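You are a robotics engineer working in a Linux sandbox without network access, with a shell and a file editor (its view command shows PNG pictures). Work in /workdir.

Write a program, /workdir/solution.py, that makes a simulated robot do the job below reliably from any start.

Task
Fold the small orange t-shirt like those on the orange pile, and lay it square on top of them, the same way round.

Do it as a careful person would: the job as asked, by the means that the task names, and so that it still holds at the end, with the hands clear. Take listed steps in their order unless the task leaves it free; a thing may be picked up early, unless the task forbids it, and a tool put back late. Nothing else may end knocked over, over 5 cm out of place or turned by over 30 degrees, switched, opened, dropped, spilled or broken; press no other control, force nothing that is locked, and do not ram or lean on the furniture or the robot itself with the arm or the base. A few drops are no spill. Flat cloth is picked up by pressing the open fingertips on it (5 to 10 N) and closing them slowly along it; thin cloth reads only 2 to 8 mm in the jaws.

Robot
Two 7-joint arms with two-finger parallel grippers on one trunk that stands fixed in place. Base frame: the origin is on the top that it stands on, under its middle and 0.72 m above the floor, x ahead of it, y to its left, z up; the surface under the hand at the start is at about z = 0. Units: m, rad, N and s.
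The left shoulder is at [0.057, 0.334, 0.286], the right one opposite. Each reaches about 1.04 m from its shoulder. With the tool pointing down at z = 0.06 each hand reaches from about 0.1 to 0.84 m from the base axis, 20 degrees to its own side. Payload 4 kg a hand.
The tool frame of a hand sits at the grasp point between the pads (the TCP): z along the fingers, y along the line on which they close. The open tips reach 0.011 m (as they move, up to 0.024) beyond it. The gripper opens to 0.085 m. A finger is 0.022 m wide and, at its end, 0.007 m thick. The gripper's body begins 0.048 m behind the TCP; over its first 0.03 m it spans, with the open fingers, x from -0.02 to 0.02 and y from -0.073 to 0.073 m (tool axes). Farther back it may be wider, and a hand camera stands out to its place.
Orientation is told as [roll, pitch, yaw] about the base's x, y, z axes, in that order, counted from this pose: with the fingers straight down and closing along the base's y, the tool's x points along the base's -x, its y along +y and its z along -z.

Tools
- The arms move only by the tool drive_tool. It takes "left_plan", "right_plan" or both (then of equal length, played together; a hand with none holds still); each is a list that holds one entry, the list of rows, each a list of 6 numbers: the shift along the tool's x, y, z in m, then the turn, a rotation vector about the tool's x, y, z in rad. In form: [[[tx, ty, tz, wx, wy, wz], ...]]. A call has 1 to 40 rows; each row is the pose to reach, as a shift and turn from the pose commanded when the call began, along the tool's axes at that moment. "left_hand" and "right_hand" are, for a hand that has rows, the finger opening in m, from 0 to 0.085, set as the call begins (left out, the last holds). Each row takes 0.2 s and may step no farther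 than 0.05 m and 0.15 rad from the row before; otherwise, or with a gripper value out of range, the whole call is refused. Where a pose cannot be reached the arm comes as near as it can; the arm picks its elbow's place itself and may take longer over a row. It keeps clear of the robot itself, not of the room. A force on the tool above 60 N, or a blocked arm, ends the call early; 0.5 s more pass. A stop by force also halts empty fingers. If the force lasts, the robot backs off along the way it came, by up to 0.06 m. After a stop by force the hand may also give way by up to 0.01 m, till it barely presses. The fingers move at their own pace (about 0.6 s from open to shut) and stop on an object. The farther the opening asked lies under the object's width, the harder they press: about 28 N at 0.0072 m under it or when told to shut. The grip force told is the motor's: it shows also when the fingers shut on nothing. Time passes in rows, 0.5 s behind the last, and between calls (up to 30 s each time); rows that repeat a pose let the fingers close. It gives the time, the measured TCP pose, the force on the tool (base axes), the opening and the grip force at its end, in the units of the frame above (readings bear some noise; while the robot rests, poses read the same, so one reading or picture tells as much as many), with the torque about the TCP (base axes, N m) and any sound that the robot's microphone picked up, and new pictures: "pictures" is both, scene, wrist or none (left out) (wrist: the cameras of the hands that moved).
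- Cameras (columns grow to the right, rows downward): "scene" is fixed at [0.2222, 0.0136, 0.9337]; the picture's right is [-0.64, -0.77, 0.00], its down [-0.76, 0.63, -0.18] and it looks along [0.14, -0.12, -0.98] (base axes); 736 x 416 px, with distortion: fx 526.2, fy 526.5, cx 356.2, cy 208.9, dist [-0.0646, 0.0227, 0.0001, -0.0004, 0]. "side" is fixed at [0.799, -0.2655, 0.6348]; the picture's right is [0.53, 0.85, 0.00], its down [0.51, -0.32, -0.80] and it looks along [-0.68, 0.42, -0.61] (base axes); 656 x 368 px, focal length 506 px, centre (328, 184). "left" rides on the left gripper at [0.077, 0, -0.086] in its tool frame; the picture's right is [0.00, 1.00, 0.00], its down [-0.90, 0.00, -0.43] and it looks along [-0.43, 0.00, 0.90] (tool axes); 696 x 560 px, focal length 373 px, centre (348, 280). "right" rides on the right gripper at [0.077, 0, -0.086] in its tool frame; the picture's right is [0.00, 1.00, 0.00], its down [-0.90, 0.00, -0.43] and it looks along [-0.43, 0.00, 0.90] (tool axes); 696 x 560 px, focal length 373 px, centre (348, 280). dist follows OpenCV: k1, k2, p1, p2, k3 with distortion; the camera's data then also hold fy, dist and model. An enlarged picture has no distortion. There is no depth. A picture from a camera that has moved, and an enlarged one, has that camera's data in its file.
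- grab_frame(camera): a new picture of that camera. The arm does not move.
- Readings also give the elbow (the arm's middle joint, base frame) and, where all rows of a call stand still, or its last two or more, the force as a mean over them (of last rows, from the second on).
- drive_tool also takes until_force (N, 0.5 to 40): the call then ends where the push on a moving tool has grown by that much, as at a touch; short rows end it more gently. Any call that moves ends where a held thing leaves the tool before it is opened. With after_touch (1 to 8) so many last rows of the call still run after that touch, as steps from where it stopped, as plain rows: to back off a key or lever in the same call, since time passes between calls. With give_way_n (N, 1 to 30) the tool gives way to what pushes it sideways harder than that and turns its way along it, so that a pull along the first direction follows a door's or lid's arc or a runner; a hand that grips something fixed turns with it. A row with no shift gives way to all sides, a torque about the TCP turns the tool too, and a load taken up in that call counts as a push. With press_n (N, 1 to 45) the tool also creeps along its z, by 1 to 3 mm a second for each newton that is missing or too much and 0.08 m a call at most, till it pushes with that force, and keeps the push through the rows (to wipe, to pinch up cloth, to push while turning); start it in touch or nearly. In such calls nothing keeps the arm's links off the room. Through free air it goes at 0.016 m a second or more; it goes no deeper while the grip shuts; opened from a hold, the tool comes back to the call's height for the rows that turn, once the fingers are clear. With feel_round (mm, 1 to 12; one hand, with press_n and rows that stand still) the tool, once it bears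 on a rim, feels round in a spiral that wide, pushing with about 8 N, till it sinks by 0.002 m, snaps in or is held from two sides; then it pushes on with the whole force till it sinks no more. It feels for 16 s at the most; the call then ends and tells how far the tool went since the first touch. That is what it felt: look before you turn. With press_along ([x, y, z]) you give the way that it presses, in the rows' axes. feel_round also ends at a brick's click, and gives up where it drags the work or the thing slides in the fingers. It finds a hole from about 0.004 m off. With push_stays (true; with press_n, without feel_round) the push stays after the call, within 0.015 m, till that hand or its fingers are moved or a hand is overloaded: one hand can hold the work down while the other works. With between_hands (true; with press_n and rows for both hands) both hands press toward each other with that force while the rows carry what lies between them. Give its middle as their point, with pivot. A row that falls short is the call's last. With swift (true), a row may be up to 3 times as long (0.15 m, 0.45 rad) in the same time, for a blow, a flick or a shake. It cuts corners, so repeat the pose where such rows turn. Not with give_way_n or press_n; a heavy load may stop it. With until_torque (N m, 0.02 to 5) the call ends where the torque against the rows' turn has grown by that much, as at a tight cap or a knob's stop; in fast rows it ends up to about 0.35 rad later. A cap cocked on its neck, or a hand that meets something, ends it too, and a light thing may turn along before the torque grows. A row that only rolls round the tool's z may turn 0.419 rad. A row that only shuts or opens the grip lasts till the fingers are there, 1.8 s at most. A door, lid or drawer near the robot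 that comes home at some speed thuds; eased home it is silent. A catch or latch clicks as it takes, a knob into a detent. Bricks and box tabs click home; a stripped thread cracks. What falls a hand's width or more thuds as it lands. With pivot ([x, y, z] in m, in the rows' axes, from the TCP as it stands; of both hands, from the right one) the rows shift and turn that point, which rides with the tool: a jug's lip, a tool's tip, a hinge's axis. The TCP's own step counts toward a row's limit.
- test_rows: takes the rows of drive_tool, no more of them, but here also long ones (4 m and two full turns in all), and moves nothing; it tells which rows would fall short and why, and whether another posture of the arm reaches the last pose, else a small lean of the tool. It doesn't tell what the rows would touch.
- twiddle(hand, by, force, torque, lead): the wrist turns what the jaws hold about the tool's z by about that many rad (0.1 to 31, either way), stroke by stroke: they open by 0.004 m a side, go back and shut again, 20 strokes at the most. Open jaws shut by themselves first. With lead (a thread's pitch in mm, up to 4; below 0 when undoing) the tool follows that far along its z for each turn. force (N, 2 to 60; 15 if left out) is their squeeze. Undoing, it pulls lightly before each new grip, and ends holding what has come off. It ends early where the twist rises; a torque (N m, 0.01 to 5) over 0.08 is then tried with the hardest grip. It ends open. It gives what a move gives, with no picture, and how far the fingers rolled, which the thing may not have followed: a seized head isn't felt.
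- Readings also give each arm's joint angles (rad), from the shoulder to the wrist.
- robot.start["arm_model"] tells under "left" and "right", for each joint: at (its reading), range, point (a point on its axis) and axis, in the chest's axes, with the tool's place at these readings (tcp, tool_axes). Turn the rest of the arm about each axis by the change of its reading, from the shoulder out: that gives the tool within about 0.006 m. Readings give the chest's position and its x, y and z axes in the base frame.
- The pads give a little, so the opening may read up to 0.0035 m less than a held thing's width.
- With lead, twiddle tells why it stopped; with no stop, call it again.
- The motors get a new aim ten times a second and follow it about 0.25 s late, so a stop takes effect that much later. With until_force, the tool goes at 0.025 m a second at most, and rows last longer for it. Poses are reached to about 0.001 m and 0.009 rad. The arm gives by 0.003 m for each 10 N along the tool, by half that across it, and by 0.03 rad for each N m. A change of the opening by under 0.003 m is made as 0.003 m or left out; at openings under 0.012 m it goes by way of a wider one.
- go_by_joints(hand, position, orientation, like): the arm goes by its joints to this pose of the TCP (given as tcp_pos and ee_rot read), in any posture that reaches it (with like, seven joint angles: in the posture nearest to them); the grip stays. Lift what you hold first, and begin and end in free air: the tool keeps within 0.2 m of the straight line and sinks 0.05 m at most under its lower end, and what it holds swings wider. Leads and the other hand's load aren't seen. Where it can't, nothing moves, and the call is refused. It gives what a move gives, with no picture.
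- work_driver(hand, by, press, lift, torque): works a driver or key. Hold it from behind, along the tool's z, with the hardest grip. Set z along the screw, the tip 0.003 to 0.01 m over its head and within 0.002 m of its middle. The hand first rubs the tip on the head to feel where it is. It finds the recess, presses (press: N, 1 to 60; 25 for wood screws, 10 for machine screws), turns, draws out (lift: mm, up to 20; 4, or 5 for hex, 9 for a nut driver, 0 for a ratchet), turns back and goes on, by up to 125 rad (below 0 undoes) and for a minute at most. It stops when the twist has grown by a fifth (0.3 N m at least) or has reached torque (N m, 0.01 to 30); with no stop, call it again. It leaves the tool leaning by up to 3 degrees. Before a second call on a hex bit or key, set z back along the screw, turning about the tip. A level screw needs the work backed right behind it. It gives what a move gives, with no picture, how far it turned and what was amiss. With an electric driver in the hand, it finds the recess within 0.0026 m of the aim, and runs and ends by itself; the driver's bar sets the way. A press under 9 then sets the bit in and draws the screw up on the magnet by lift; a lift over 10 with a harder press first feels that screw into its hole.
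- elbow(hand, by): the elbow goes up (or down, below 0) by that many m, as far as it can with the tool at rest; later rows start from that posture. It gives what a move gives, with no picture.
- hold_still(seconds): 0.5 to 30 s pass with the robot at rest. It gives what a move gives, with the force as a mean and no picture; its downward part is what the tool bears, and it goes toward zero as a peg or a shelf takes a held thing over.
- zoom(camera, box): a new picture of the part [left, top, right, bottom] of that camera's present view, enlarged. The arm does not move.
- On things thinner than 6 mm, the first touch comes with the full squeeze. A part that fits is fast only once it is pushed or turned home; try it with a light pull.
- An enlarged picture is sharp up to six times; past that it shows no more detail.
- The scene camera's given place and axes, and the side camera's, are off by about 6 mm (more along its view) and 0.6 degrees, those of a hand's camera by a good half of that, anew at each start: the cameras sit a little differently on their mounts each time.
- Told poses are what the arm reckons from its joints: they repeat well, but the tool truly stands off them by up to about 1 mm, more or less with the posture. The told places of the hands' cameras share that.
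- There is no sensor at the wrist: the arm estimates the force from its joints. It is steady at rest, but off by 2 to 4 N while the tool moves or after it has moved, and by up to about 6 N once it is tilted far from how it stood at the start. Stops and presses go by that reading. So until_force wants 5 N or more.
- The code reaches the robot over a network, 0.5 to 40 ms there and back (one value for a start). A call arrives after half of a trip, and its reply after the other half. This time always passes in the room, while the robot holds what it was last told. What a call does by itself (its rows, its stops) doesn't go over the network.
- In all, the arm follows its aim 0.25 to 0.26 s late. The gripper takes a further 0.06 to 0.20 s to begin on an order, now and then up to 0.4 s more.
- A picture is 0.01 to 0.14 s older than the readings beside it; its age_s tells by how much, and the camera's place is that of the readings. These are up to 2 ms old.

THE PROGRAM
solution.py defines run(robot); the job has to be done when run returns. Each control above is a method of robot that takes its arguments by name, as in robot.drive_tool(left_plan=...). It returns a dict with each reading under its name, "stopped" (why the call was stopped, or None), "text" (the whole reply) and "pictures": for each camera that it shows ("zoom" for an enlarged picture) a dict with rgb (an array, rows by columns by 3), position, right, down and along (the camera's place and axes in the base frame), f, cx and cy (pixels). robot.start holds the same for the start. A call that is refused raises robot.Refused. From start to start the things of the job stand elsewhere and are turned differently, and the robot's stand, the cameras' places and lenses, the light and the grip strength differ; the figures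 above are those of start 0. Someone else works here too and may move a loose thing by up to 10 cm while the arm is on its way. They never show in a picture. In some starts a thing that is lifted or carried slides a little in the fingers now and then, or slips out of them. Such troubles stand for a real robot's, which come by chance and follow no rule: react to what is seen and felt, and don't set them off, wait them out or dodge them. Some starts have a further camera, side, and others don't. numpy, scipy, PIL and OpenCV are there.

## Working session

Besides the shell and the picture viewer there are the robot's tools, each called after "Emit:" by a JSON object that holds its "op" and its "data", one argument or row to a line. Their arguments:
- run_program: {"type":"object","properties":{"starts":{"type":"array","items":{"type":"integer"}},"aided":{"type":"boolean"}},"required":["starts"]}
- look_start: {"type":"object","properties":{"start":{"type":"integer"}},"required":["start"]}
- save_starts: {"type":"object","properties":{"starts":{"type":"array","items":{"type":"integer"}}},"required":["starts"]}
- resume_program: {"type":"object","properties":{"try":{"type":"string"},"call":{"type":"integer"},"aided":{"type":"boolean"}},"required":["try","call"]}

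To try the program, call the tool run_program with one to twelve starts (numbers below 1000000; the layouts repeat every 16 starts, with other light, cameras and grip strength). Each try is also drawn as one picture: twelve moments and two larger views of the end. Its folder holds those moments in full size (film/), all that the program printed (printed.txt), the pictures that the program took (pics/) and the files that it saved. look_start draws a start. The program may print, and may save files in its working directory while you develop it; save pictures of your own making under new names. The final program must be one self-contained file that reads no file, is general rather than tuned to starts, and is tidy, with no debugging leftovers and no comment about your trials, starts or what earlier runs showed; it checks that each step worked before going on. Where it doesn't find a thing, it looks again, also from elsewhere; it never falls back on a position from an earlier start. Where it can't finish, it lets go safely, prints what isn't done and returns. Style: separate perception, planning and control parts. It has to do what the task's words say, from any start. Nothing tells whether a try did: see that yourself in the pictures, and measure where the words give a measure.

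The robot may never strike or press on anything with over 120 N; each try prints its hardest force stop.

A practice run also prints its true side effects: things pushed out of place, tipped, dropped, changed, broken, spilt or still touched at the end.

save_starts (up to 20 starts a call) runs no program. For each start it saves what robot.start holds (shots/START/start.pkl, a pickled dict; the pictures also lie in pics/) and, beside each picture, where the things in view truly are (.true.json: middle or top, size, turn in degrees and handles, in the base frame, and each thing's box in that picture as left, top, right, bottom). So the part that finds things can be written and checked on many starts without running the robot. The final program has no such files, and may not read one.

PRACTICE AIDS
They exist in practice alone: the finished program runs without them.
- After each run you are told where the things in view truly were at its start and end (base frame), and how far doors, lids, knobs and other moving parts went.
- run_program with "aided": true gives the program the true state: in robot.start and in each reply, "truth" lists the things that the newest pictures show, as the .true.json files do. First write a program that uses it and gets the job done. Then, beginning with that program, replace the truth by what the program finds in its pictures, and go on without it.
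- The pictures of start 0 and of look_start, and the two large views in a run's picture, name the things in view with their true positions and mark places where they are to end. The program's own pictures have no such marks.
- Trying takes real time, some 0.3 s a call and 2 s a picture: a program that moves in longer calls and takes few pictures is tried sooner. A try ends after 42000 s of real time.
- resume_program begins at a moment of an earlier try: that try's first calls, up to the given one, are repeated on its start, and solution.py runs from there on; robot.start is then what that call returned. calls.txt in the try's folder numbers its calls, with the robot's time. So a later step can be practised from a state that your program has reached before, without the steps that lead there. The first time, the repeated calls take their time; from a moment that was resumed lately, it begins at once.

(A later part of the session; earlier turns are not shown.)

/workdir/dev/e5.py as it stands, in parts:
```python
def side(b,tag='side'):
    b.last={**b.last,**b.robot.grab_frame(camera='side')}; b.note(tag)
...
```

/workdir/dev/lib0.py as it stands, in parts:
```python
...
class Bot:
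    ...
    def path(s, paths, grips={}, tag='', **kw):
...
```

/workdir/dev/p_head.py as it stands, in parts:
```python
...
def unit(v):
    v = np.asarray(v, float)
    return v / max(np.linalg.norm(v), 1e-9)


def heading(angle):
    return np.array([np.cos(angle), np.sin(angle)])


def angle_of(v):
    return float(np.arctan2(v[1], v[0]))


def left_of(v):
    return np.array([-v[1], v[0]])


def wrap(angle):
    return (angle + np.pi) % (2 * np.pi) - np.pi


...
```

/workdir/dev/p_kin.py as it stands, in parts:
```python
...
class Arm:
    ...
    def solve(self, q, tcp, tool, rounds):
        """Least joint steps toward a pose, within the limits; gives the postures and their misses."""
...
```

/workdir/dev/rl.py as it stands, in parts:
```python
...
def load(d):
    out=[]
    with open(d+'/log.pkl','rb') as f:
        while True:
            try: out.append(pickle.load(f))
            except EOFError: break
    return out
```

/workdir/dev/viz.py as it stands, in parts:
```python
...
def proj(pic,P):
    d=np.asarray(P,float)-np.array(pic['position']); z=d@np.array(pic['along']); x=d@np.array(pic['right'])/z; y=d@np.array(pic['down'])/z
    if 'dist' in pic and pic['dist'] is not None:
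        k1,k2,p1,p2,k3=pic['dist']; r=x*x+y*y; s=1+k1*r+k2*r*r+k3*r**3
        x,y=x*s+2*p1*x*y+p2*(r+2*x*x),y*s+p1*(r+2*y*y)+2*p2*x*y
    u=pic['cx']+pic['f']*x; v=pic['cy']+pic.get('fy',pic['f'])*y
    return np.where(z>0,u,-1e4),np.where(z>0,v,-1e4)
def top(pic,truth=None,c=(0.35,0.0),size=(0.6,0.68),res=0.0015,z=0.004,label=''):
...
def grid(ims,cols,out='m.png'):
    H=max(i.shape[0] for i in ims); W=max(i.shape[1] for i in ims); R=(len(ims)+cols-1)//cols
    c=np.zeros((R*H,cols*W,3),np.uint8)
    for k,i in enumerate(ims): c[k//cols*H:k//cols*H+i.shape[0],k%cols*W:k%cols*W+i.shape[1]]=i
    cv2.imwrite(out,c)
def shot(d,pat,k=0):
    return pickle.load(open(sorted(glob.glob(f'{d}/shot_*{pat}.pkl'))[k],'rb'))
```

View /workdir/m.png

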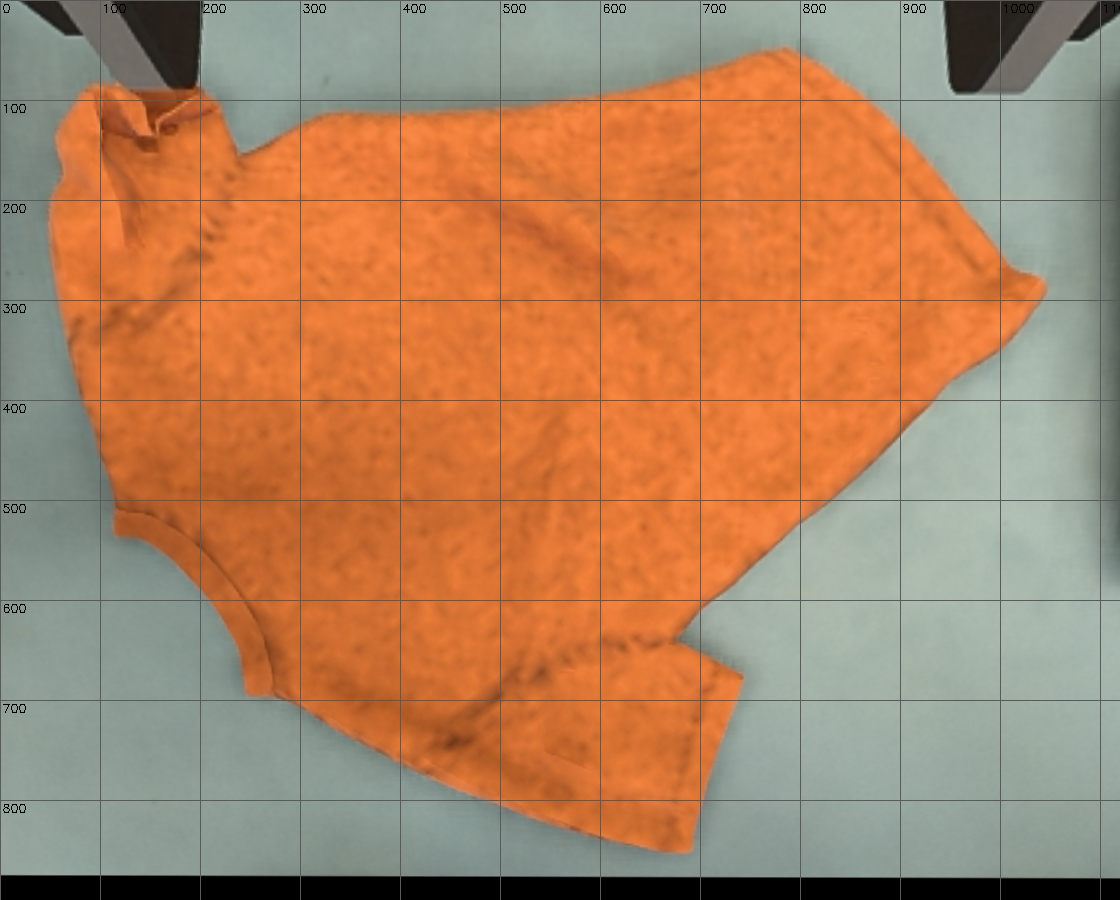

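```bash
cd /workdir
python3 - <<'E'
import sys; sys.path.insert(0,'dev')
from viz import *
import json,glob
np.set_printoptions(precision=2,suppress=True,linewidth=200)
res={}
for d in glob.glob('shots/*'):
    st=pickle.load(open(d+'/start.pkl','rb'))
    for c,p in st['pictures'].items():
        T=json.load(open(f'{d}/pics/000_{c}.true.json'))['things']
        rgb=cv2.GaussianBlur(p['rgb'],(0,0),1.2).astype(float)+4
        def samp(P):
            u,v=proj(p,P); u,v=int(u),int(v)
            if 0<=u<rgb.shape[1] and 0<=v<(rgb.shape[0] if c in('scene','side') else 335): 
                x=rgb[v,u]; return np.array([np.log(x[0]/x[1]),np.log(x[1]/x[2]),x.max()])
        for t in T:
            s=samp(np.array(t['centre'])+[0,0,0.01 if 'basket' not in t['name'] else -0.02]+(np.array([0,0.06,0]) if 'folded' in t['name'] else 0))
            if s is not None: res.setdefault(t['name'],[]).append(s)
        if int(d.split('/')[1])%16!=5:
          for n,P in (('table',[0.2,-0.15,0]),('table',[0.42,-0.14,0]),('table',[0.15,0.15,0]),('floor',[0.7,0,0]),('floor',[0.65,-0.2,0])):
            s=samp(P)
            if s is not None: res.setdefault(n,[]).append(s)
for k,v in res.items():
    v=np.array(v); print(k,len(v),'log r/g',np.percentile(v[:,0],[2,10,25,50,75,90,98]),'log g/b',np.percentile(v[:,1],[2,10,25,50,75,90,98]))
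ims=[]
for s in (2,14,11,8):
    st=pickle.load(open(f'shots/{s}/start.pkl','rb')); p=st['pictures']['side']; im=p['rgb'][:,:,::-1].copy()
    for P in [[0,0,z] for z in np.arange(0,0.8,0.05)]+[[0.05*np.cos(a),0.05*np.sin(a),0] for a in np.arange(0,6.3,0.5)]+[[x,0,0.1] for x in (-0.05,0.05,0.1)]:
        u,v=proj(p,P); cv2.circle(im,(int(u),int(v)),2,(0,0,255),-1)
    ims.append(im)
grid(ims,2)
E
```

```text
small orange t-shirt 89 log r/g [0.44 0.52 0.55 0.58 0.61 0.64 0.73] log g/b [0.57 0.64 0.7  0.76 0.8  0.84 0.88]
folded orange t-shirt 125 log r/g [0.   0.53 0.59 0.63 0.65 0.69 0.71] log g/b [0.13 0.69 0.83 0.88 0.92 0.93 0.95]
grey returns basket 57 log r/g [-0.07 -0.04 -0.02  0.    0.02  0.04  0.05] log g/b [0.1  0.11 0.14 0.16 0.18 0.2  0.21]
clothes brush 41 log r/g [0.   0.21 0.29 0.3  0.33 0.34 0.38] log g/b [0.16 0.55 0.62 0.68 0.71 0.78 0.79]
table 171 log r/g [-0.22 -0.19 -0.16 -0.14 -0.1   0.54  0.64] log g/b [-0.01  0.01  0.05  0.07  0.1   0.65  0.77]
floor 56 log r/g [-0.06  0.02  0.09  0.16  0.18  0.19  0.24] log g/b [0.04 0.13 0.5  0.72 0.79 0.88 0.91]
```

View /workdir/m.png

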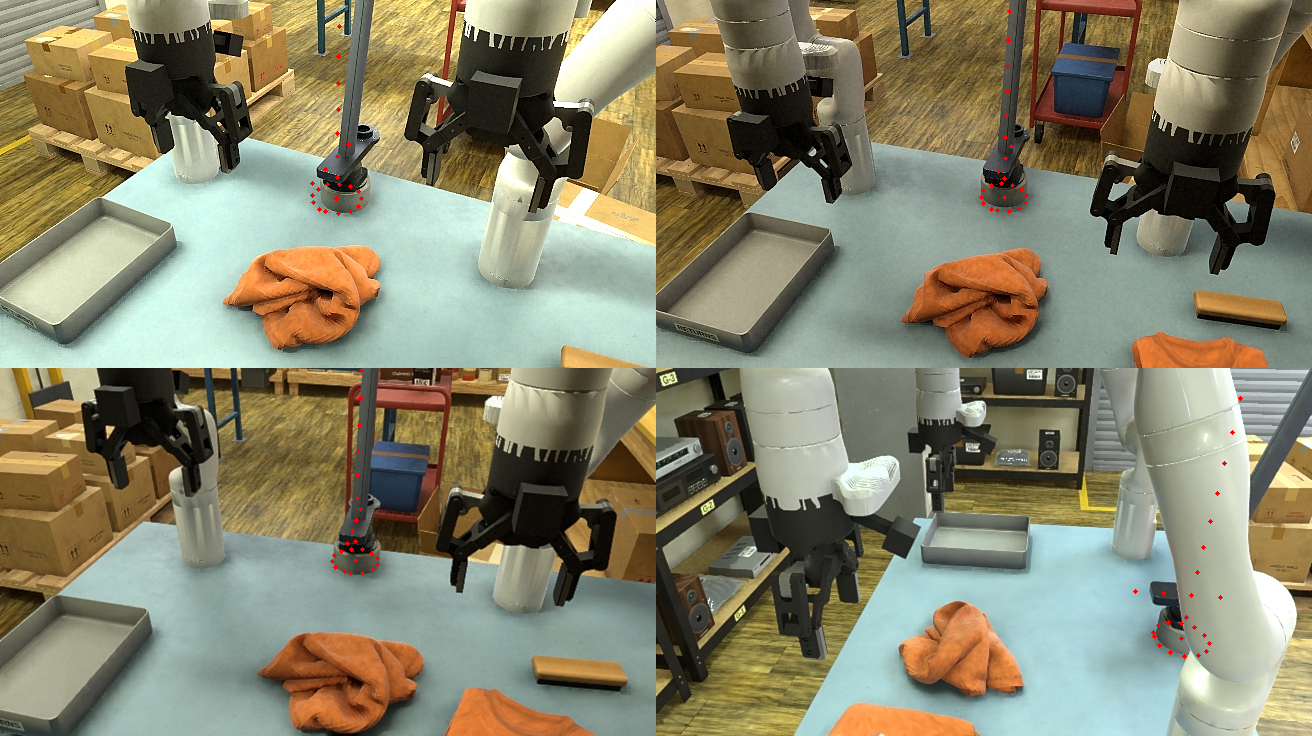

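```bash
cd /workdir
cat > dev/p_fit.py <<'E'

# --------------------------------------------------------------------------- perception: the shirt's outline

# The shirt's pattern, in m: across from its middle, and down from the collar's tips.
HALF_PATTERN = [(0.0, 0.016), (0.03, 0.012), (0.052, 0.0), (0.066, 0.011), (0.155, 0.046), (0.2, 0.072),
                (0.252, 0.114), (0.202, 0.19), (0.164, 0.175), (0.16, 0.425)]
PATTERN = np.array(HALF_PATTERN + [(-x, y) for x, y in HALF_PATTERN[:0:-1]])
LENGTH, HALF_WIDTH = 0.425, 0.16
PRINT_AT = np.array([0.0, 0.145])


def evenly(polygon, spacing):
    """Points at even distances round a closed polygon."""
    closed = np.vstack([polygon, polygon[:1]])
    run = np.r_[0, np.cumsum(np.linalg.norm(np.diff(closed, axis=0), axis=1))]
    at = np.linspace(0, run[-1], max(8, int(run[-1] / spacing)), endpoint=False)
    return np.stack([np.interp(at, run, closed[:, i]) for i in (0, 1)], 1)


class Shape:
    """A region of the plane given by its outline, with its signed distance (below 0 inside)."""
    CELL = 0.002

    def __init__(self, outline):
        outline = np.asarray(outline, float)
        self.area = cv2.contourArea(outline.astype(np.float32), oriented=True)
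        self.outline, self.area = (outline, self.area) if self.area > 0 else (outline[::-1], -self.area)
        self.corner = outline.min(0) - 0.1
        mask = np.zeros(((outline.max(0) + 0.1 - self.corner) / self.CELL).astype(int), np.uint8)
        cv2.fillPoly(mask, [np.round((outline - self.corner)[:, ::-1] / self.CELL * 16).astype(np.int32)], 1, shift=4)
        self.middle = self.corner + np.argwhere(mask).mean(0) * self.CELL
        field = ndimage.distance_transform_edt(1 - mask) - ndimage.distance_transform_edt(mask)
        self.field = (ndimage.gaussian_filter(field - 0.5 * np.sign(field) + 0.5, 0.7) * self.CELL).astype(np.float32)

    def distance(self, points):
        cells = ((np.asarray(points) - self.corner) / self.CELL).astype(np.float32)
        flat = cells.reshape(-1, 2)
        grid = np.resize(flat, ((len(flat) + 1023) // 1024, 1024, 2))
        values = cv2.remap(self.field, grid[..., 1], grid[..., 0], cv2.INTER_LINEAR, borderMode=cv2.BORDER_REPLICATE)
        return values.ravel()[:len(flat)].reshape(cells.shape[:-1])

    def sides(self, tolerance, hull=False):
        """The outline as straight pieces (start, end), counter-clockwise."""
        points = self.outline.astype(np.float32)
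        points = cv2.approxPolyDP(cv2.convexHull(points) if hull else points, tolerance, True)[:, 0].astype(float)
        return list(zip(points, np.roll(points, -1, 0)))

    def outward(self, point):
        """The direction out of the region at a point near its outline."""
        ring = heading(np.linspace(0, 2 * np.pi, 24, endpoint=False)).T
        return unit(self.distance(point + 0.015 * ring) @ ring)


FLAT = Shape(PATTERN)
RIM = evenly(FLAT.outline, 0.025)


# A lay is the pattern turned, shifted and then folded over along straight creases, one after the other:
# the numbers [turn, x, y] and for each crease [direction of its outward normal, its distance from the origin].

def creases_of(lays):
    return [(np.stack([np.cos(lays[:, k]), np.sin(lays[:, k])], 1)[:, None], lays[:, k + 1, None])
            for k in range(3, lays.shape[1], 2)]


def turned(points, angles):
    c, s = np.cos(angles)[:, None], np.sin(angles)[:, None]
    return np.stack([c * points[..., 0] - s * points[..., 1], s * points[..., 0] + c * points[..., 1]], -1)


def beyond(points, normal, offset):
    return points[..., 0] * normal[..., 0] + points[..., 1] * normal[..., 1] - offset


def on_table(lays, pattern_points):
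    """Where points of the pattern lie (lay, point, 2)."""
    points = turned(pattern_points[None], lays[:, 0]) + lays[:, None, 1:3]
    for normal, offset in creases_of(lays):
        points = points - 2 * np.maximum(0, beyond(points, normal, offset))[..., None] * normal
    return points


def layer_distances(lays, points):
    """Signed distance of table points from each layer of the lays (layer, lay, point)."""
    layers = [(points[None], -1.0)]
    for normal, offset in creases_of(lays)[::-1]:
        split = []
        for spot, floor in layers:
            over = beyond(spot, normal, offset)
            split += [(spot, np.maximum(floor, over)), (spot - 2 * over[..., None] * normal, np.maximum(floor, over))]
        layers = split
    return np.array([np.maximum(floor, FLAT.distance(turned(spot - lays[:, None, 1:3], -lays[:, 0])))
                     for spot, floor in layers])


def misfits(lays, shape, edge):
    """How far the seen edge is from each lay's edge, and how far each lay sticks out of what is seen."""
    return np.hstack([layer_distances(lays, edge).min(0), np.maximum(0, shape.distance(on_table(lays, RIM)))])


def misfit_cost(misfit, scale):
    return (misfit ** 2 / (misfit ** 2 + scale ** 2)).sum(1) * 100 / misfit.shape[1]


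def refine(lays, shape, edge):
    """Robust Gauss-Newton steps on many lays at once."""
    size = lays.shape[1]
    nudge = np.diag([0.008, 0.002, 0.002] + [0.008, 0.002] * (size // 2 - 1))
    for scale in (0.03, 0.025, 0.02, 0.015, 0.012, 0.01, 0.008, 0.008):
        misfit = misfits(lays, shape, edge)
        slope = np.stack([misfits(lays + n, shape, edge) - misfit for n in nudge], 2)
        weighted = slope * (1 / (1 + (misfit / scale) ** 2) ** 2)[..., None]
        square = weighted.transpose(0, 2, 1) @ slope + 2e-6 * np.eye(size)
        step = np.linalg.solve(square, weighted.transpose(0, 2, 1) @ misfit[..., None])[..., 0]
        lays = lays - np.clip(step, -10, 10) @ nudge
    return lays, misfit_cost(misfits(lays, shape, edge), 0.008)


def first_guesses(sides, creases):
    """Lays with these creases in which a side of the pattern lies along a seen side."""
    pieces = np.array(sides)
    for angle, offset in creases[::-1]:
        mirrored = pieces - 2 * beyond(pieces, heading(angle), offset)[..., None] * heading(angle)
        pieces = np.vstack([pieces, mirrored[np.abs(mirrored - pieces).max((1, 2)) > 0.03, ::-1]])
    guesses = []
    for start, end in FLAT.sides(0.012):
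        along = pieces[:, 1] - pieces[:, 0]
        fits = np.linalg.norm(along, axis=1) < np.linalg.norm(end - start) + 0.13
        turn = np.arctan2(along[fits, 1], along[fits, 0]) - angle_of(end - start)
        for k, corner in enumerate((start, end)):
            shift = pieces[fits, k] - turned(corner[None, None], turn)[:, 0]
            guesses.append(np.column_stack([turn, shift, np.tile(np.ravel(creases), (len(turn), 1))]))
    return np.vstack(guesses)


class Lay:
    """One reading of how the shirt lies, and how well it agrees with the outline that is seen."""

    def __init__(self, numbers, cost, shape):
        self.numbers, self.cost, self.shape = numbers[None], cost, shape
        self.creases = (len(numbers) - 3) // 2

    def place(self, pattern_points):
        return on_table(self.numbers, np.atleast_2d(pattern_points))[0] + self.shape.middle

    def layers(self, points, within=0.0):
        return (layer_distances(self.numbers, np.atleast_2d(points) - self.shape.middle)[:, 0] < within).sum(0)

    def support(self, pattern_point, reach):
        """The share of the pattern's rim near a point that lies on the seen outline."""
        rim = evenly(FLAT.outline, 0.006)
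        rim = rim[np.linalg.norm(rim - pattern_point, axis=1) < reach]
        return float(np.mean(np.exp(-(self.shape.distance(self.place(rim)) / 0.009) ** 2)))


def read_lays(shape):
    """The best lays with none, one and two creases for a seen outline, the likeliest first."""
    centred = Shape(shape.outline - shape.middle)
    sides = [s for s in centred.sides(0.006) if np.linalg.norm(s[1] - s[0]) > 0.04]
    edge, rough_edge = evenly(centred.outline, 0.012), evenly(centred.outline, 0.03)
    lines, outer = [], []
    for start, end in sorted(centred.sides(0.008, hull=True) + centred.sides(0.012) + sides,
                             key=lambda s: -np.linalg.norm(s[1] - s[0])):
        normal = -left_of(unit(end - start))
        line = (angle_of(normal), float(normal @ start))
        if np.linalg.norm(end - start) > 0.06 and all(
                abs(wrap(line[0] - a)) > 0.2 or abs(line[1] - d) > 0.025 for a, d in lines):
            lines.append(line)
            if np.mean(beyond(edge, normal, line[1]) > 0.015) < 0.12:
                outer.append(line)
    found = []
    for choices in ([[]], [[b] for b in outer], [[a, b] for a in lines[:9] for b in outer[:7] if a != b]):
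        kept = []
        for creases in choices:
            guesses = first_guesses(sides, creases)
            kept.append(guesses[np.argsort(misfit_cost(misfits(guesses, centred, rough_edge), 0.025))[:24]])
        if kept:
            guesses = np.vstack(kept)
            guesses = guesses[np.argsort(misfit_cost(misfits(guesses, centred, edge), 0.025))[:200]]
            lays, costs = refine(guesses, centred, edge)
            found += [Lay(lays[i], costs[i] + 2.5 * len(choices[0]), shape) for i in np.argsort(costs)[:60]]
    distinct = []
    for lay in sorted(found, key=lambda lay: lay.cost):
        marks = lay.place(RIM), lay.place(RIM * [-1, 1])
        if all(lay.creases != other.creases or
               min(np.linalg.norm(m - other.place(RIM), axis=1).mean() for m in marks) > 0.02 for other in distinct):
            distinct.append(lay)
    return distinct

E
cat > dev/tfit.py <<'E'
import sys,time; sys.path.insert(0,'dev')
from viz import *
exec(open('dev/p_head.py').read()+open('dev/p_fit.py').read())
def sil(pic,T,c,size):
    res=0.0015; im=top(pic,None,c=c,size=size,res=res); f=im.astype(float)+4
    m=(np.log(f[...,2]/f[...,1])>0.35)&(np.log(f[...,1]/f[...,0])>0.3)
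    m=cv2.morphologyEx(m.astype('u1'),cv2.MORPH_OPEN,np.ones((3,3)))
    cs=cv2.findContours(m,cv2.RETR_EXTERNAL,cv2.CHAIN_APPROX_NONE)[0]
    k=max(cs,key=cv2.contourArea)[:,0]; H,W=m.shape
    px=lambda p:np.stack([W/2-(p[...,1]-c[1])/res,H/2-(p[...,0]-c[0])/res],-1)
    return Shape(np.stack([c[0]+(H/2-k[:,1])*res,c[1]+(W/2-k[:,0])*res],1)),px
if __name__=='__main__':
  ims=[]
  for s in [0, 7, 13, 3, 4, 10, 12, 1, 9, 6, 14]+['008_start0']:
    x=shot(f'runs/007_start{s}' if isinstance(s,int) else 'runs/'+s,'look',-1); c=(0.38,0); size=(0.55,0.68)
    sh,px=sil(x['pictures']['right'],x['truth'],c,size); t=time.time(); L=read_lays(sh)
    print(s,'%.1fs'%(time.time()-t),'area %.2f'%(sh.area/FLAT.area),[(l.creases,round(float(l.cost),1)) for l in L[:5]])
    im=top(x['pictures']['right'],x['truth'],c=c,size=size,label=f'{s} {L[0].creases} {L[0].cost:.1f}')
    cv2.polylines(im,[px(L[0].place(evenly(PATTERN,0.005))).astype(np.int32)],True,(0,255,0),1); ims.append(im)
  grid(ims,4)
E
python3 dev/tfit.py
```

```text
0 0.8s area 0.72 [(2, 16.4), (1, 19.6), (2, 20.0), (1, 34.7), (1, 38.7)]
7 0.7s area 0.36 [(2, 20.3), (2, 22.0), (2, 22.3), (2, 26.8), (2, 29.0)]
13 1.6s area 0.85 [(1, 13.1), (2, 13.8), (1, 26.3), (0, 28.7), (0, 49.7)]
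3 1.2s area 0.59 [(2, 17.1), (2, 23.7), (2, 26.5), (2, 27.3), (2, 28.0)]
4 0.8s area 0.36 [(2, 26.5), (2, 27.6), (2, 28.0), (2, 28.4), (2, 29.0)]
10 1.3s area 0.70 [(2, 22.0), (2, 23.7), (2, 26.2), (2, 27.2), (2, 27.8)]
12 1.1s area 0.45 [(2, 23.1), (2, 24.5), (2, 25.3), (2, 26.4), (2, 28.0)]
1 1.0s area 0.51 [(2, 24.2), (2, 24.3), (2, 24.3), (2, 25.5), (2, 25.8)]
9 1.1s area 0.38 [(2, 24.1), (2, 24.2), (2, 26.9), (2, 27.2), (2, 28.1)]
6 1.1s area 0.63 [(2, 17.5), (2, 23.3), (1, 33.5), (1, 40.1), (1, 40.4)]
14 1.2s area 0.66 [(2, 15.1), (1, 24.8), (1, 33.1), (1, 37.0), (1, 37.5)]
008_start0 0.9s area 0.82 [(2, 26.4), (2, 27.3), (1, 30.4), (1, 36.7), (1, 38.9)]
```

View /workdir/m.png

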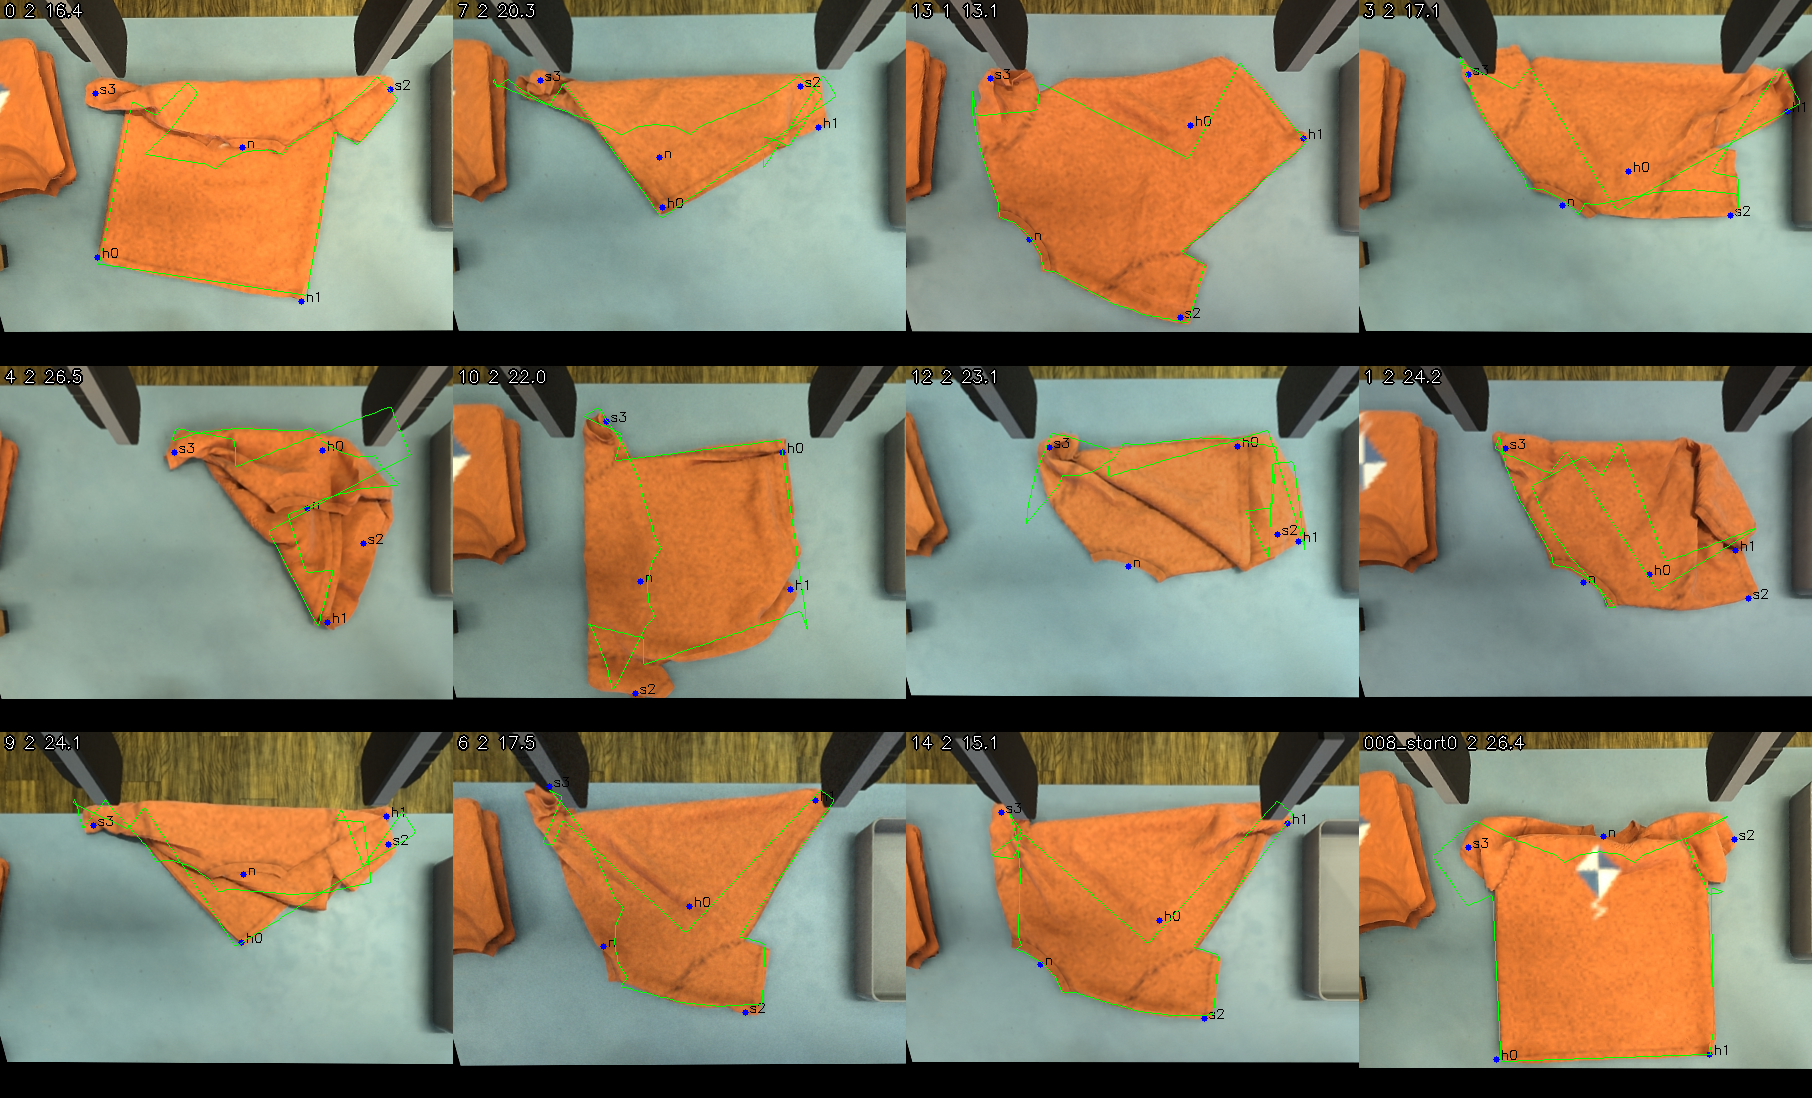

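```bash
cd /workdir && ls -la . dev runs | head -120
```

```text
.:
total 18688
drwxr-xr-x  7 agent agent    4096 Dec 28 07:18 .
drwxr-xr-x 22 root  root     4096 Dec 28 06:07 ..
drwxr-xr-x  2 agent agent    4096 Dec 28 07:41 dev
-rw-r--r--  1 agent agent 2525291 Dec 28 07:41 m.png
-rw-r--r--  1 agent agent 2462508 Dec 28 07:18 m2.png
-rw-r--r--  1 agent agent 3400217 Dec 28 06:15 m_left.png
-rw-r--r--  1 agent agent 3357848 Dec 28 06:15 m_right.png
-rw-r--r--  1 agent agent 3575246 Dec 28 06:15 m_scene.png
-rw-r--r--  1 agent agent 3755925 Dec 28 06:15 m_side.png
drwxr-xr-x  2 agent agent    4096 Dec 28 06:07 pics
drwxr-xr-x 25 agent agent    4096 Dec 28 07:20 runs
drwxr-xr-x 30 agent agent    4096 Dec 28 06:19 shots
-rw-r--r--  1 agent agent   16214 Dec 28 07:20 solution.py
drwxr-xr-x  3 agent agent    4096 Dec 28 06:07 start0

dev:
total 92
drwxr-xr-x 2 agent agent 4096 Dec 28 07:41 .
drwxr-xr-x 7 agent agent 4096 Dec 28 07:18 ..
-rw-r--r-- 1 agent agent 1146 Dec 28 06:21 e1.py
-rw-r--r-- 1 agent agent 1460 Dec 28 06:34 e2.py
-rw-r--r-- 1 agent agent 1557 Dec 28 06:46 e3.py
-rw-r--r-- 1 agent agent 2429 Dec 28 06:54 e4.py
-rw-r--r-- 1 agent agent 1533 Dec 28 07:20 e5.py
-rw-r--r-- 1 agent agent 3117 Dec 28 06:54 fake.py
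-rw-r--r-- 1 agent agent 1120 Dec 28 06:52 kin.py
-rw-r--r-- 1 agent agent 3756 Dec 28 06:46 lib0.py
-rw-r--r-- 1 agent agent  716 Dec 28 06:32 mont.py
-rw-r--r-- 1 agent agent 4589 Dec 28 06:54 p_ctl0.py
-rw-r--r-- 1 agent agent 9420 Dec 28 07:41 p_fit.py
-rw-r--r-- 1 agent agent 3462 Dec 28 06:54 p_head.py
-rw-r--r-- 1 agent agent 4912 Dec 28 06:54 p_kin.py
-rw-r--r-- 1 agent agent 1718 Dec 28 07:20 p_start.py
-rw-r--r-- 1 agent agent  191 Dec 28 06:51 rl.py
-rw-r--r-- 1 agent agent 1290 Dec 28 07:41 tfit.py
-rw-r--r-- 1 agent agent 1700 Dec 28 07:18 viz.py

runs:
total 100
drwxr-xr-x 25 agent agent 4096 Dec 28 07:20 .
drwxr-xr-x  7 agent agent 4096 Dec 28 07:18 ..
drwxr-xr-x  3 agent agent 4096 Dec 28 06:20 003_start5
drwxr-xr-x  4 agent agent 4096 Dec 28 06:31 004_start0
drwxr-xr-x  4 agent agent 4096 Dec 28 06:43 005_start0
drwxr-xr-x  4 agent agent 4096 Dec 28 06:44 005_start13
drwxr-xr-x  4 agent agent 4096 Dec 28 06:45 005_start7
drwxr-xr-x  4 agent agent 4096 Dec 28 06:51 006_start0
drwxr-xr-x  4 agent agent 4096 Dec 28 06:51 006_start1
drwxr-xr-x  4 agent agent 4096 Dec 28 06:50 006_start2
drwxr-xr-x  4 agent agent 4096 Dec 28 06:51 006_start3
drwxr-xr-x  4 agent agent 4096 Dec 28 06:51 006_start4
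drwxr-xr-x  4 agent agent 4096 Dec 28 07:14 007_start0
drwxr-xr-x  4 agent agent 4096 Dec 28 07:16 007_start1
drwxr-xr-x  4 agent agent 4096 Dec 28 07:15 007_start10
drwxr-xr-x  4 agent agent 4096 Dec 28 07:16 007_start11
drwxr-xr-x  4 agent agent 4096 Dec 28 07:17 007_start12
drwxr-xr-x  4 agent agent 4096 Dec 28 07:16 007_start13
drwxr-xr-x  4 agent agent 4096 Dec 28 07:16 007_start14
drwxr-xr-x  4 agent agent 4096 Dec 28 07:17 007_start3
drwxr-xr-x  4 agent agent 4096 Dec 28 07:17 007_start4
drwxr-xr-x  4 agent agent 4096 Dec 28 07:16 007_start6
drwxr-xr-x  4 agent agent 4096 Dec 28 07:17 007_start7
drwxr-xr-x  4 agent agent 4096 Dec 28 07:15 007_start9
drwxr-xr-x  4 agent agent 4096 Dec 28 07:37 008_start0
```

```bash
cd /workdir/dev && cat p_head.py p_kin.py
```

```text
import itertools

import cv2
import numpy as np
from scipy import ndimage
from scipy.spatial.transform import Rotation

HANDS = ("left", "right")
OTHER = {"left": "right", "right": "left"}
UP = np.array([0.0, 0.0, 1.0])
TOOL_DOWN = np.diag([-1.0, 1.0, -1.0])
TIP = 0.024          # how far the shut fingertips reach beyond the TCP


# --------------------------------------------------------------------------- geometry

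def unit(v):
    v = np.asarray(v, float)
    return v / max(np.linalg.norm(v), 1e-9)


def heading(angle):
    return np.array([np.cos(angle), np.sin(angle)])


def angle_of(v):
    return float(np.arctan2(v[1], v[0]))


def left_of(v):
    return np.array([-v[1], v[0]])


def wrap(angle):
    return (angle + np.pi) % (2 * np.pi) - np.pi


def at_height(xy, z):
    return np.array([xy[0], xy[1], z], float)


class Way:
    """A pose of the fingertips. At yaw 0 the fingers close along y and the camera stands out to -x;
    `lean` is the level direction toward which the fingers point, with the angle as its length.
    `step` is the longest row on the way to this pose."""

    def __init__(self, xy, z, yaw, lean=(0.0, 0.0), step=0.045):
        self.tip, self.yaw = at_height(xy, z), float(yaw)
        self.lean, self.step = np.asarray(lean, float), step

    @classmethod
    def of_tool(cls, tcp, axes):
        fingers = axes[:, 2]
        lean = unit(fingers[:2]) * np.arccos(np.clip(-fingers[2], -1, 1))
        upright = Rotation.from_rotvec([lean[1], -lean[0], 0]).as_matrix().T @ axes
        tip = tcp + TIP * fingers
        return cls(tip, tip[2], angle_of(-upright[:2, 0]), lean)

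    def but(self, xy=None, z=None, yaw=None, lean=None, step=0.045):
        return Way(self.tip if xy is None else xy, self.tip[2] if z is None else z,
                   self.yaw if yaw is None else yaw, self.lean if lean is None else lean, step)

    def toward(self, other, share):
        tip = self.tip + share * (other.tip - self.tip)
        return Way(tip, tip[2], self.yaw + share * (other.yaw - self.yaw),
                   self.lean + share * (other.lean - self.lean))

    def rows_to(self, other):
        lean = np.linalg.norm(other.lean - self.lean)
        shift = np.linalg.norm(other.tip - self.tip) + TIP * lean
        turn = np.hypot(other.yaw - self.yaw, lean) + 0.3 * min(lean, abs(other.yaw - self.yaw))
        return max(1, int(np.ceil(max(shift / other.step, turn / 0.14))))


def tool_poses(ways):
    """TCP positions and tool axes of a list of poses."""
    lean = np.array([[w.lean[1], -w.lean[0], 0.0] for w in ways])
    spin = np.array([[0.0, 0.0, w.yaw] for w in ways])
    axes = (Rotation.from_rotvec(lean) * Rotation.from_rotvec(spin)).as_matrix() @ TOOL_DOWN
    return np.array([w.tip for w in ways]) - TIP * axes[:, :, 2], axes


def in_rows(routes):
    """Cuts routes of equal length, each beginning with its starting pose, into rows played together."""
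    rows = {hand: [] for hand in routes}
    for k in range(1, len(next(iter(routes.values())))):
        count = max(route[k - 1].rows_to(route[k]) for route in routes.values())
        for hand, route in routes.items():
            rows[hand] += [route[k - 1].toward(route[k], (i + 1) / count) for i in range(count)]
    return rows


def fingertip_drop(opening):
    """How much less far the fingertips reach at this opening than when shut."""
    swing = (opening / 2 - 0.0053) / 0.057
    return 0.057 * (1 - np.sqrt(1 - swing ** 2))


# --------------------------------------------------------------------------- planning: the arms

class Arm:
    """Kinematics of one arm, for many postures at once."""

    def __init__(self, start, hand):
        model = start["arm_model"][hand]
        chest, axes = np.array(start["chest position"]), np.array(start["chest axes"])
        self.zero, self.limits = np.array(model["at"]), np.array(model["range"])
        self.points = np.array(model["point"]) @ axes + chest
        self.axes = np.array([unit(a) for a in np.array(model["axis"]) @ axes])
        self.tcp = np.array(model["tcp"]) @ axes + chest
        self.tool = (np.array(model["tool_axes"]) @ axes).T
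        self.cross = np.array([np.cross(np.eye(3), a) for a in self.axes])
        self.shoulder = self.points[1]
        self.side = np.sign(self.shoulder[1])

    def forward(self, q):
        """TCP, tool axes, joint points and joint axes."""
        turn, shift = np.broadcast_to(np.eye(3), (len(q), 3, 3)), np.zeros((len(q), 3))
        points, axes = [], []
        for i in range(7):
            point = turn @ self.points[i] + shift
            points.append(point)
            axes.append(turn @ self.axes[i])
            d = (q[:, i] - self.zero[i])[:, None, None]
            turn = turn @ (np.eye(3) + np.sin(d) * self.cross[i] + (1 - np.cos(d)) * (self.cross[i] @ self.cross[i]))
            shift = point - turn @ self.points[i]
        return turn @ self.tcp + shift, turn @ self.tool, np.stack(points, 1), np.stack(axes, 1)

    def solve(self, q, tcp, tool, rounds):
        """Least joint steps toward a pose, within the limits; gives the postures and their misses."""
        low, high = self.limits[:, 0] + 0.02, self.limits[:, 1] - 0.02
        for k in range(rounds + 1):
            place, now, points, axes = self.forward(q)
            error = np.hstack([tcp - place, Rotation.from_matrix(tool @ now.transpose(0, 2, 1)).as_rotvec()])
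            miss = np.linalg.norm(error[:, :3], axis=1) + 0.2 * np.linalg.norm(error[:, 3:], axis=1)
            if k == rounds:
                return q, miss
            jacobian = np.concatenate([np.cross(axes, place[:, None] - points), axes], 2)
            for _ in range(2):
                square = jacobian.transpose(0, 2, 1) @ jacobian + 1e-4 * np.eye(6)
                step = (jacobian @ np.linalg.solve(square, error[..., None]))[..., 0]
                stuck = ((q <= low) & (step < 0)) | ((q >= high) & (step > 0))
                if not stuck.any():
                    break
                jacobian = jacobian * ~stuck[..., None]
            step /= np.maximum(1, np.abs(step).max(1, keepdims=True) / 0.6)
            q = np.clip(q + step, low, high)

    def postures(self, way):
        """Different elbow-up postures that reach a pose."""
        tcp, tool = tool_poses([way])
        bearing = -self.side * angle_of(tcp[0] - self.shoulder)
        seeds = np.array([[bearing + 1.2 * swing, 0.5, swing, 1.7, -0.4 * swing, 1.1, roll]
                          for swing in (-1.7, -1.2, -0.8, -0.4, 0.0, 0.5, 1.0) for roll in (-2.2, 0.0, 2.2)])
        seeds[:, 0] = wrap(seeds[:, 0])
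        q, miss = self.solve(np.clip(seeds, *self.limits.T), tcp, tool, 16)
        q = q[miss < 0.002]
        return q[np.unique(np.round(q / 0.3), axis=0, return_index=True)[1]]

    def follow(self, q, rows):
        """Postures along the rows (posture, row, joint) and a cost that grows near the limits."""
        track, worst = [], np.zeros(len(q))
        for tcp, tool in zip(*tool_poses(rows)):
            new, miss = self.solve(q, tcp, tool, 3)
            worst = np.maximum(worst, miss + 0.02 * np.maximum(0, np.abs(new - q).max(1) - 0.45))
            track.append(new)
            q = new
        track = np.stack(track, 1)
        room = np.minimum(track - self.limits[:, 0], self.limits[:, 1] - track).min(1)
        return track, 4 * (np.maximum(0, 0.3 - room) ** 2).sum(1) / 0.3 + 1000 * np.maximum(0, worst - 0.002)

    def body(self, q):
        """Balls that cover the arm and its hand: centres (..., ball, 3) and radii."""
        tcp, tool, points, _ = self.forward(q.reshape(-1, 7))
        shoulder, elbow, wrist = points[:, 1], points[:, 3], points[:, 5]
        balls = [(shoulder + s * (elbow - shoulder), 0.055) for s in (0.3, 0.55, 0.8, 1.0)]
        balls += [(elbow + s * (wrist - elbow), 0.052) for s in (0.25, 0.5, 0.75, 1.0)]
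        balls += [(tcp + tool @ np.array(offset), radius) for offset, radius in (
            ((0, 0, -0.24), 0.05), ((0, 0, -0.17), 0.05), ((0, 0, -0.11), 0.048), ((0, 0.035, -0.06), 0.032),
            ((0, -0.035, -0.06), 0.032), ((0, 0, 0), 0.025), ((0.077, 0, -0.095), 0.035),
            ((0.06, 0.025, -0.16), 0.035), ((0.06, -0.025, -0.16), 0.035))]
        centres = np.stack([b[0] for b in balls], 1)
        return centres.reshape(q.shape[:-1] + centres.shape[1:]), np.array([b[1] for b in balls])
```

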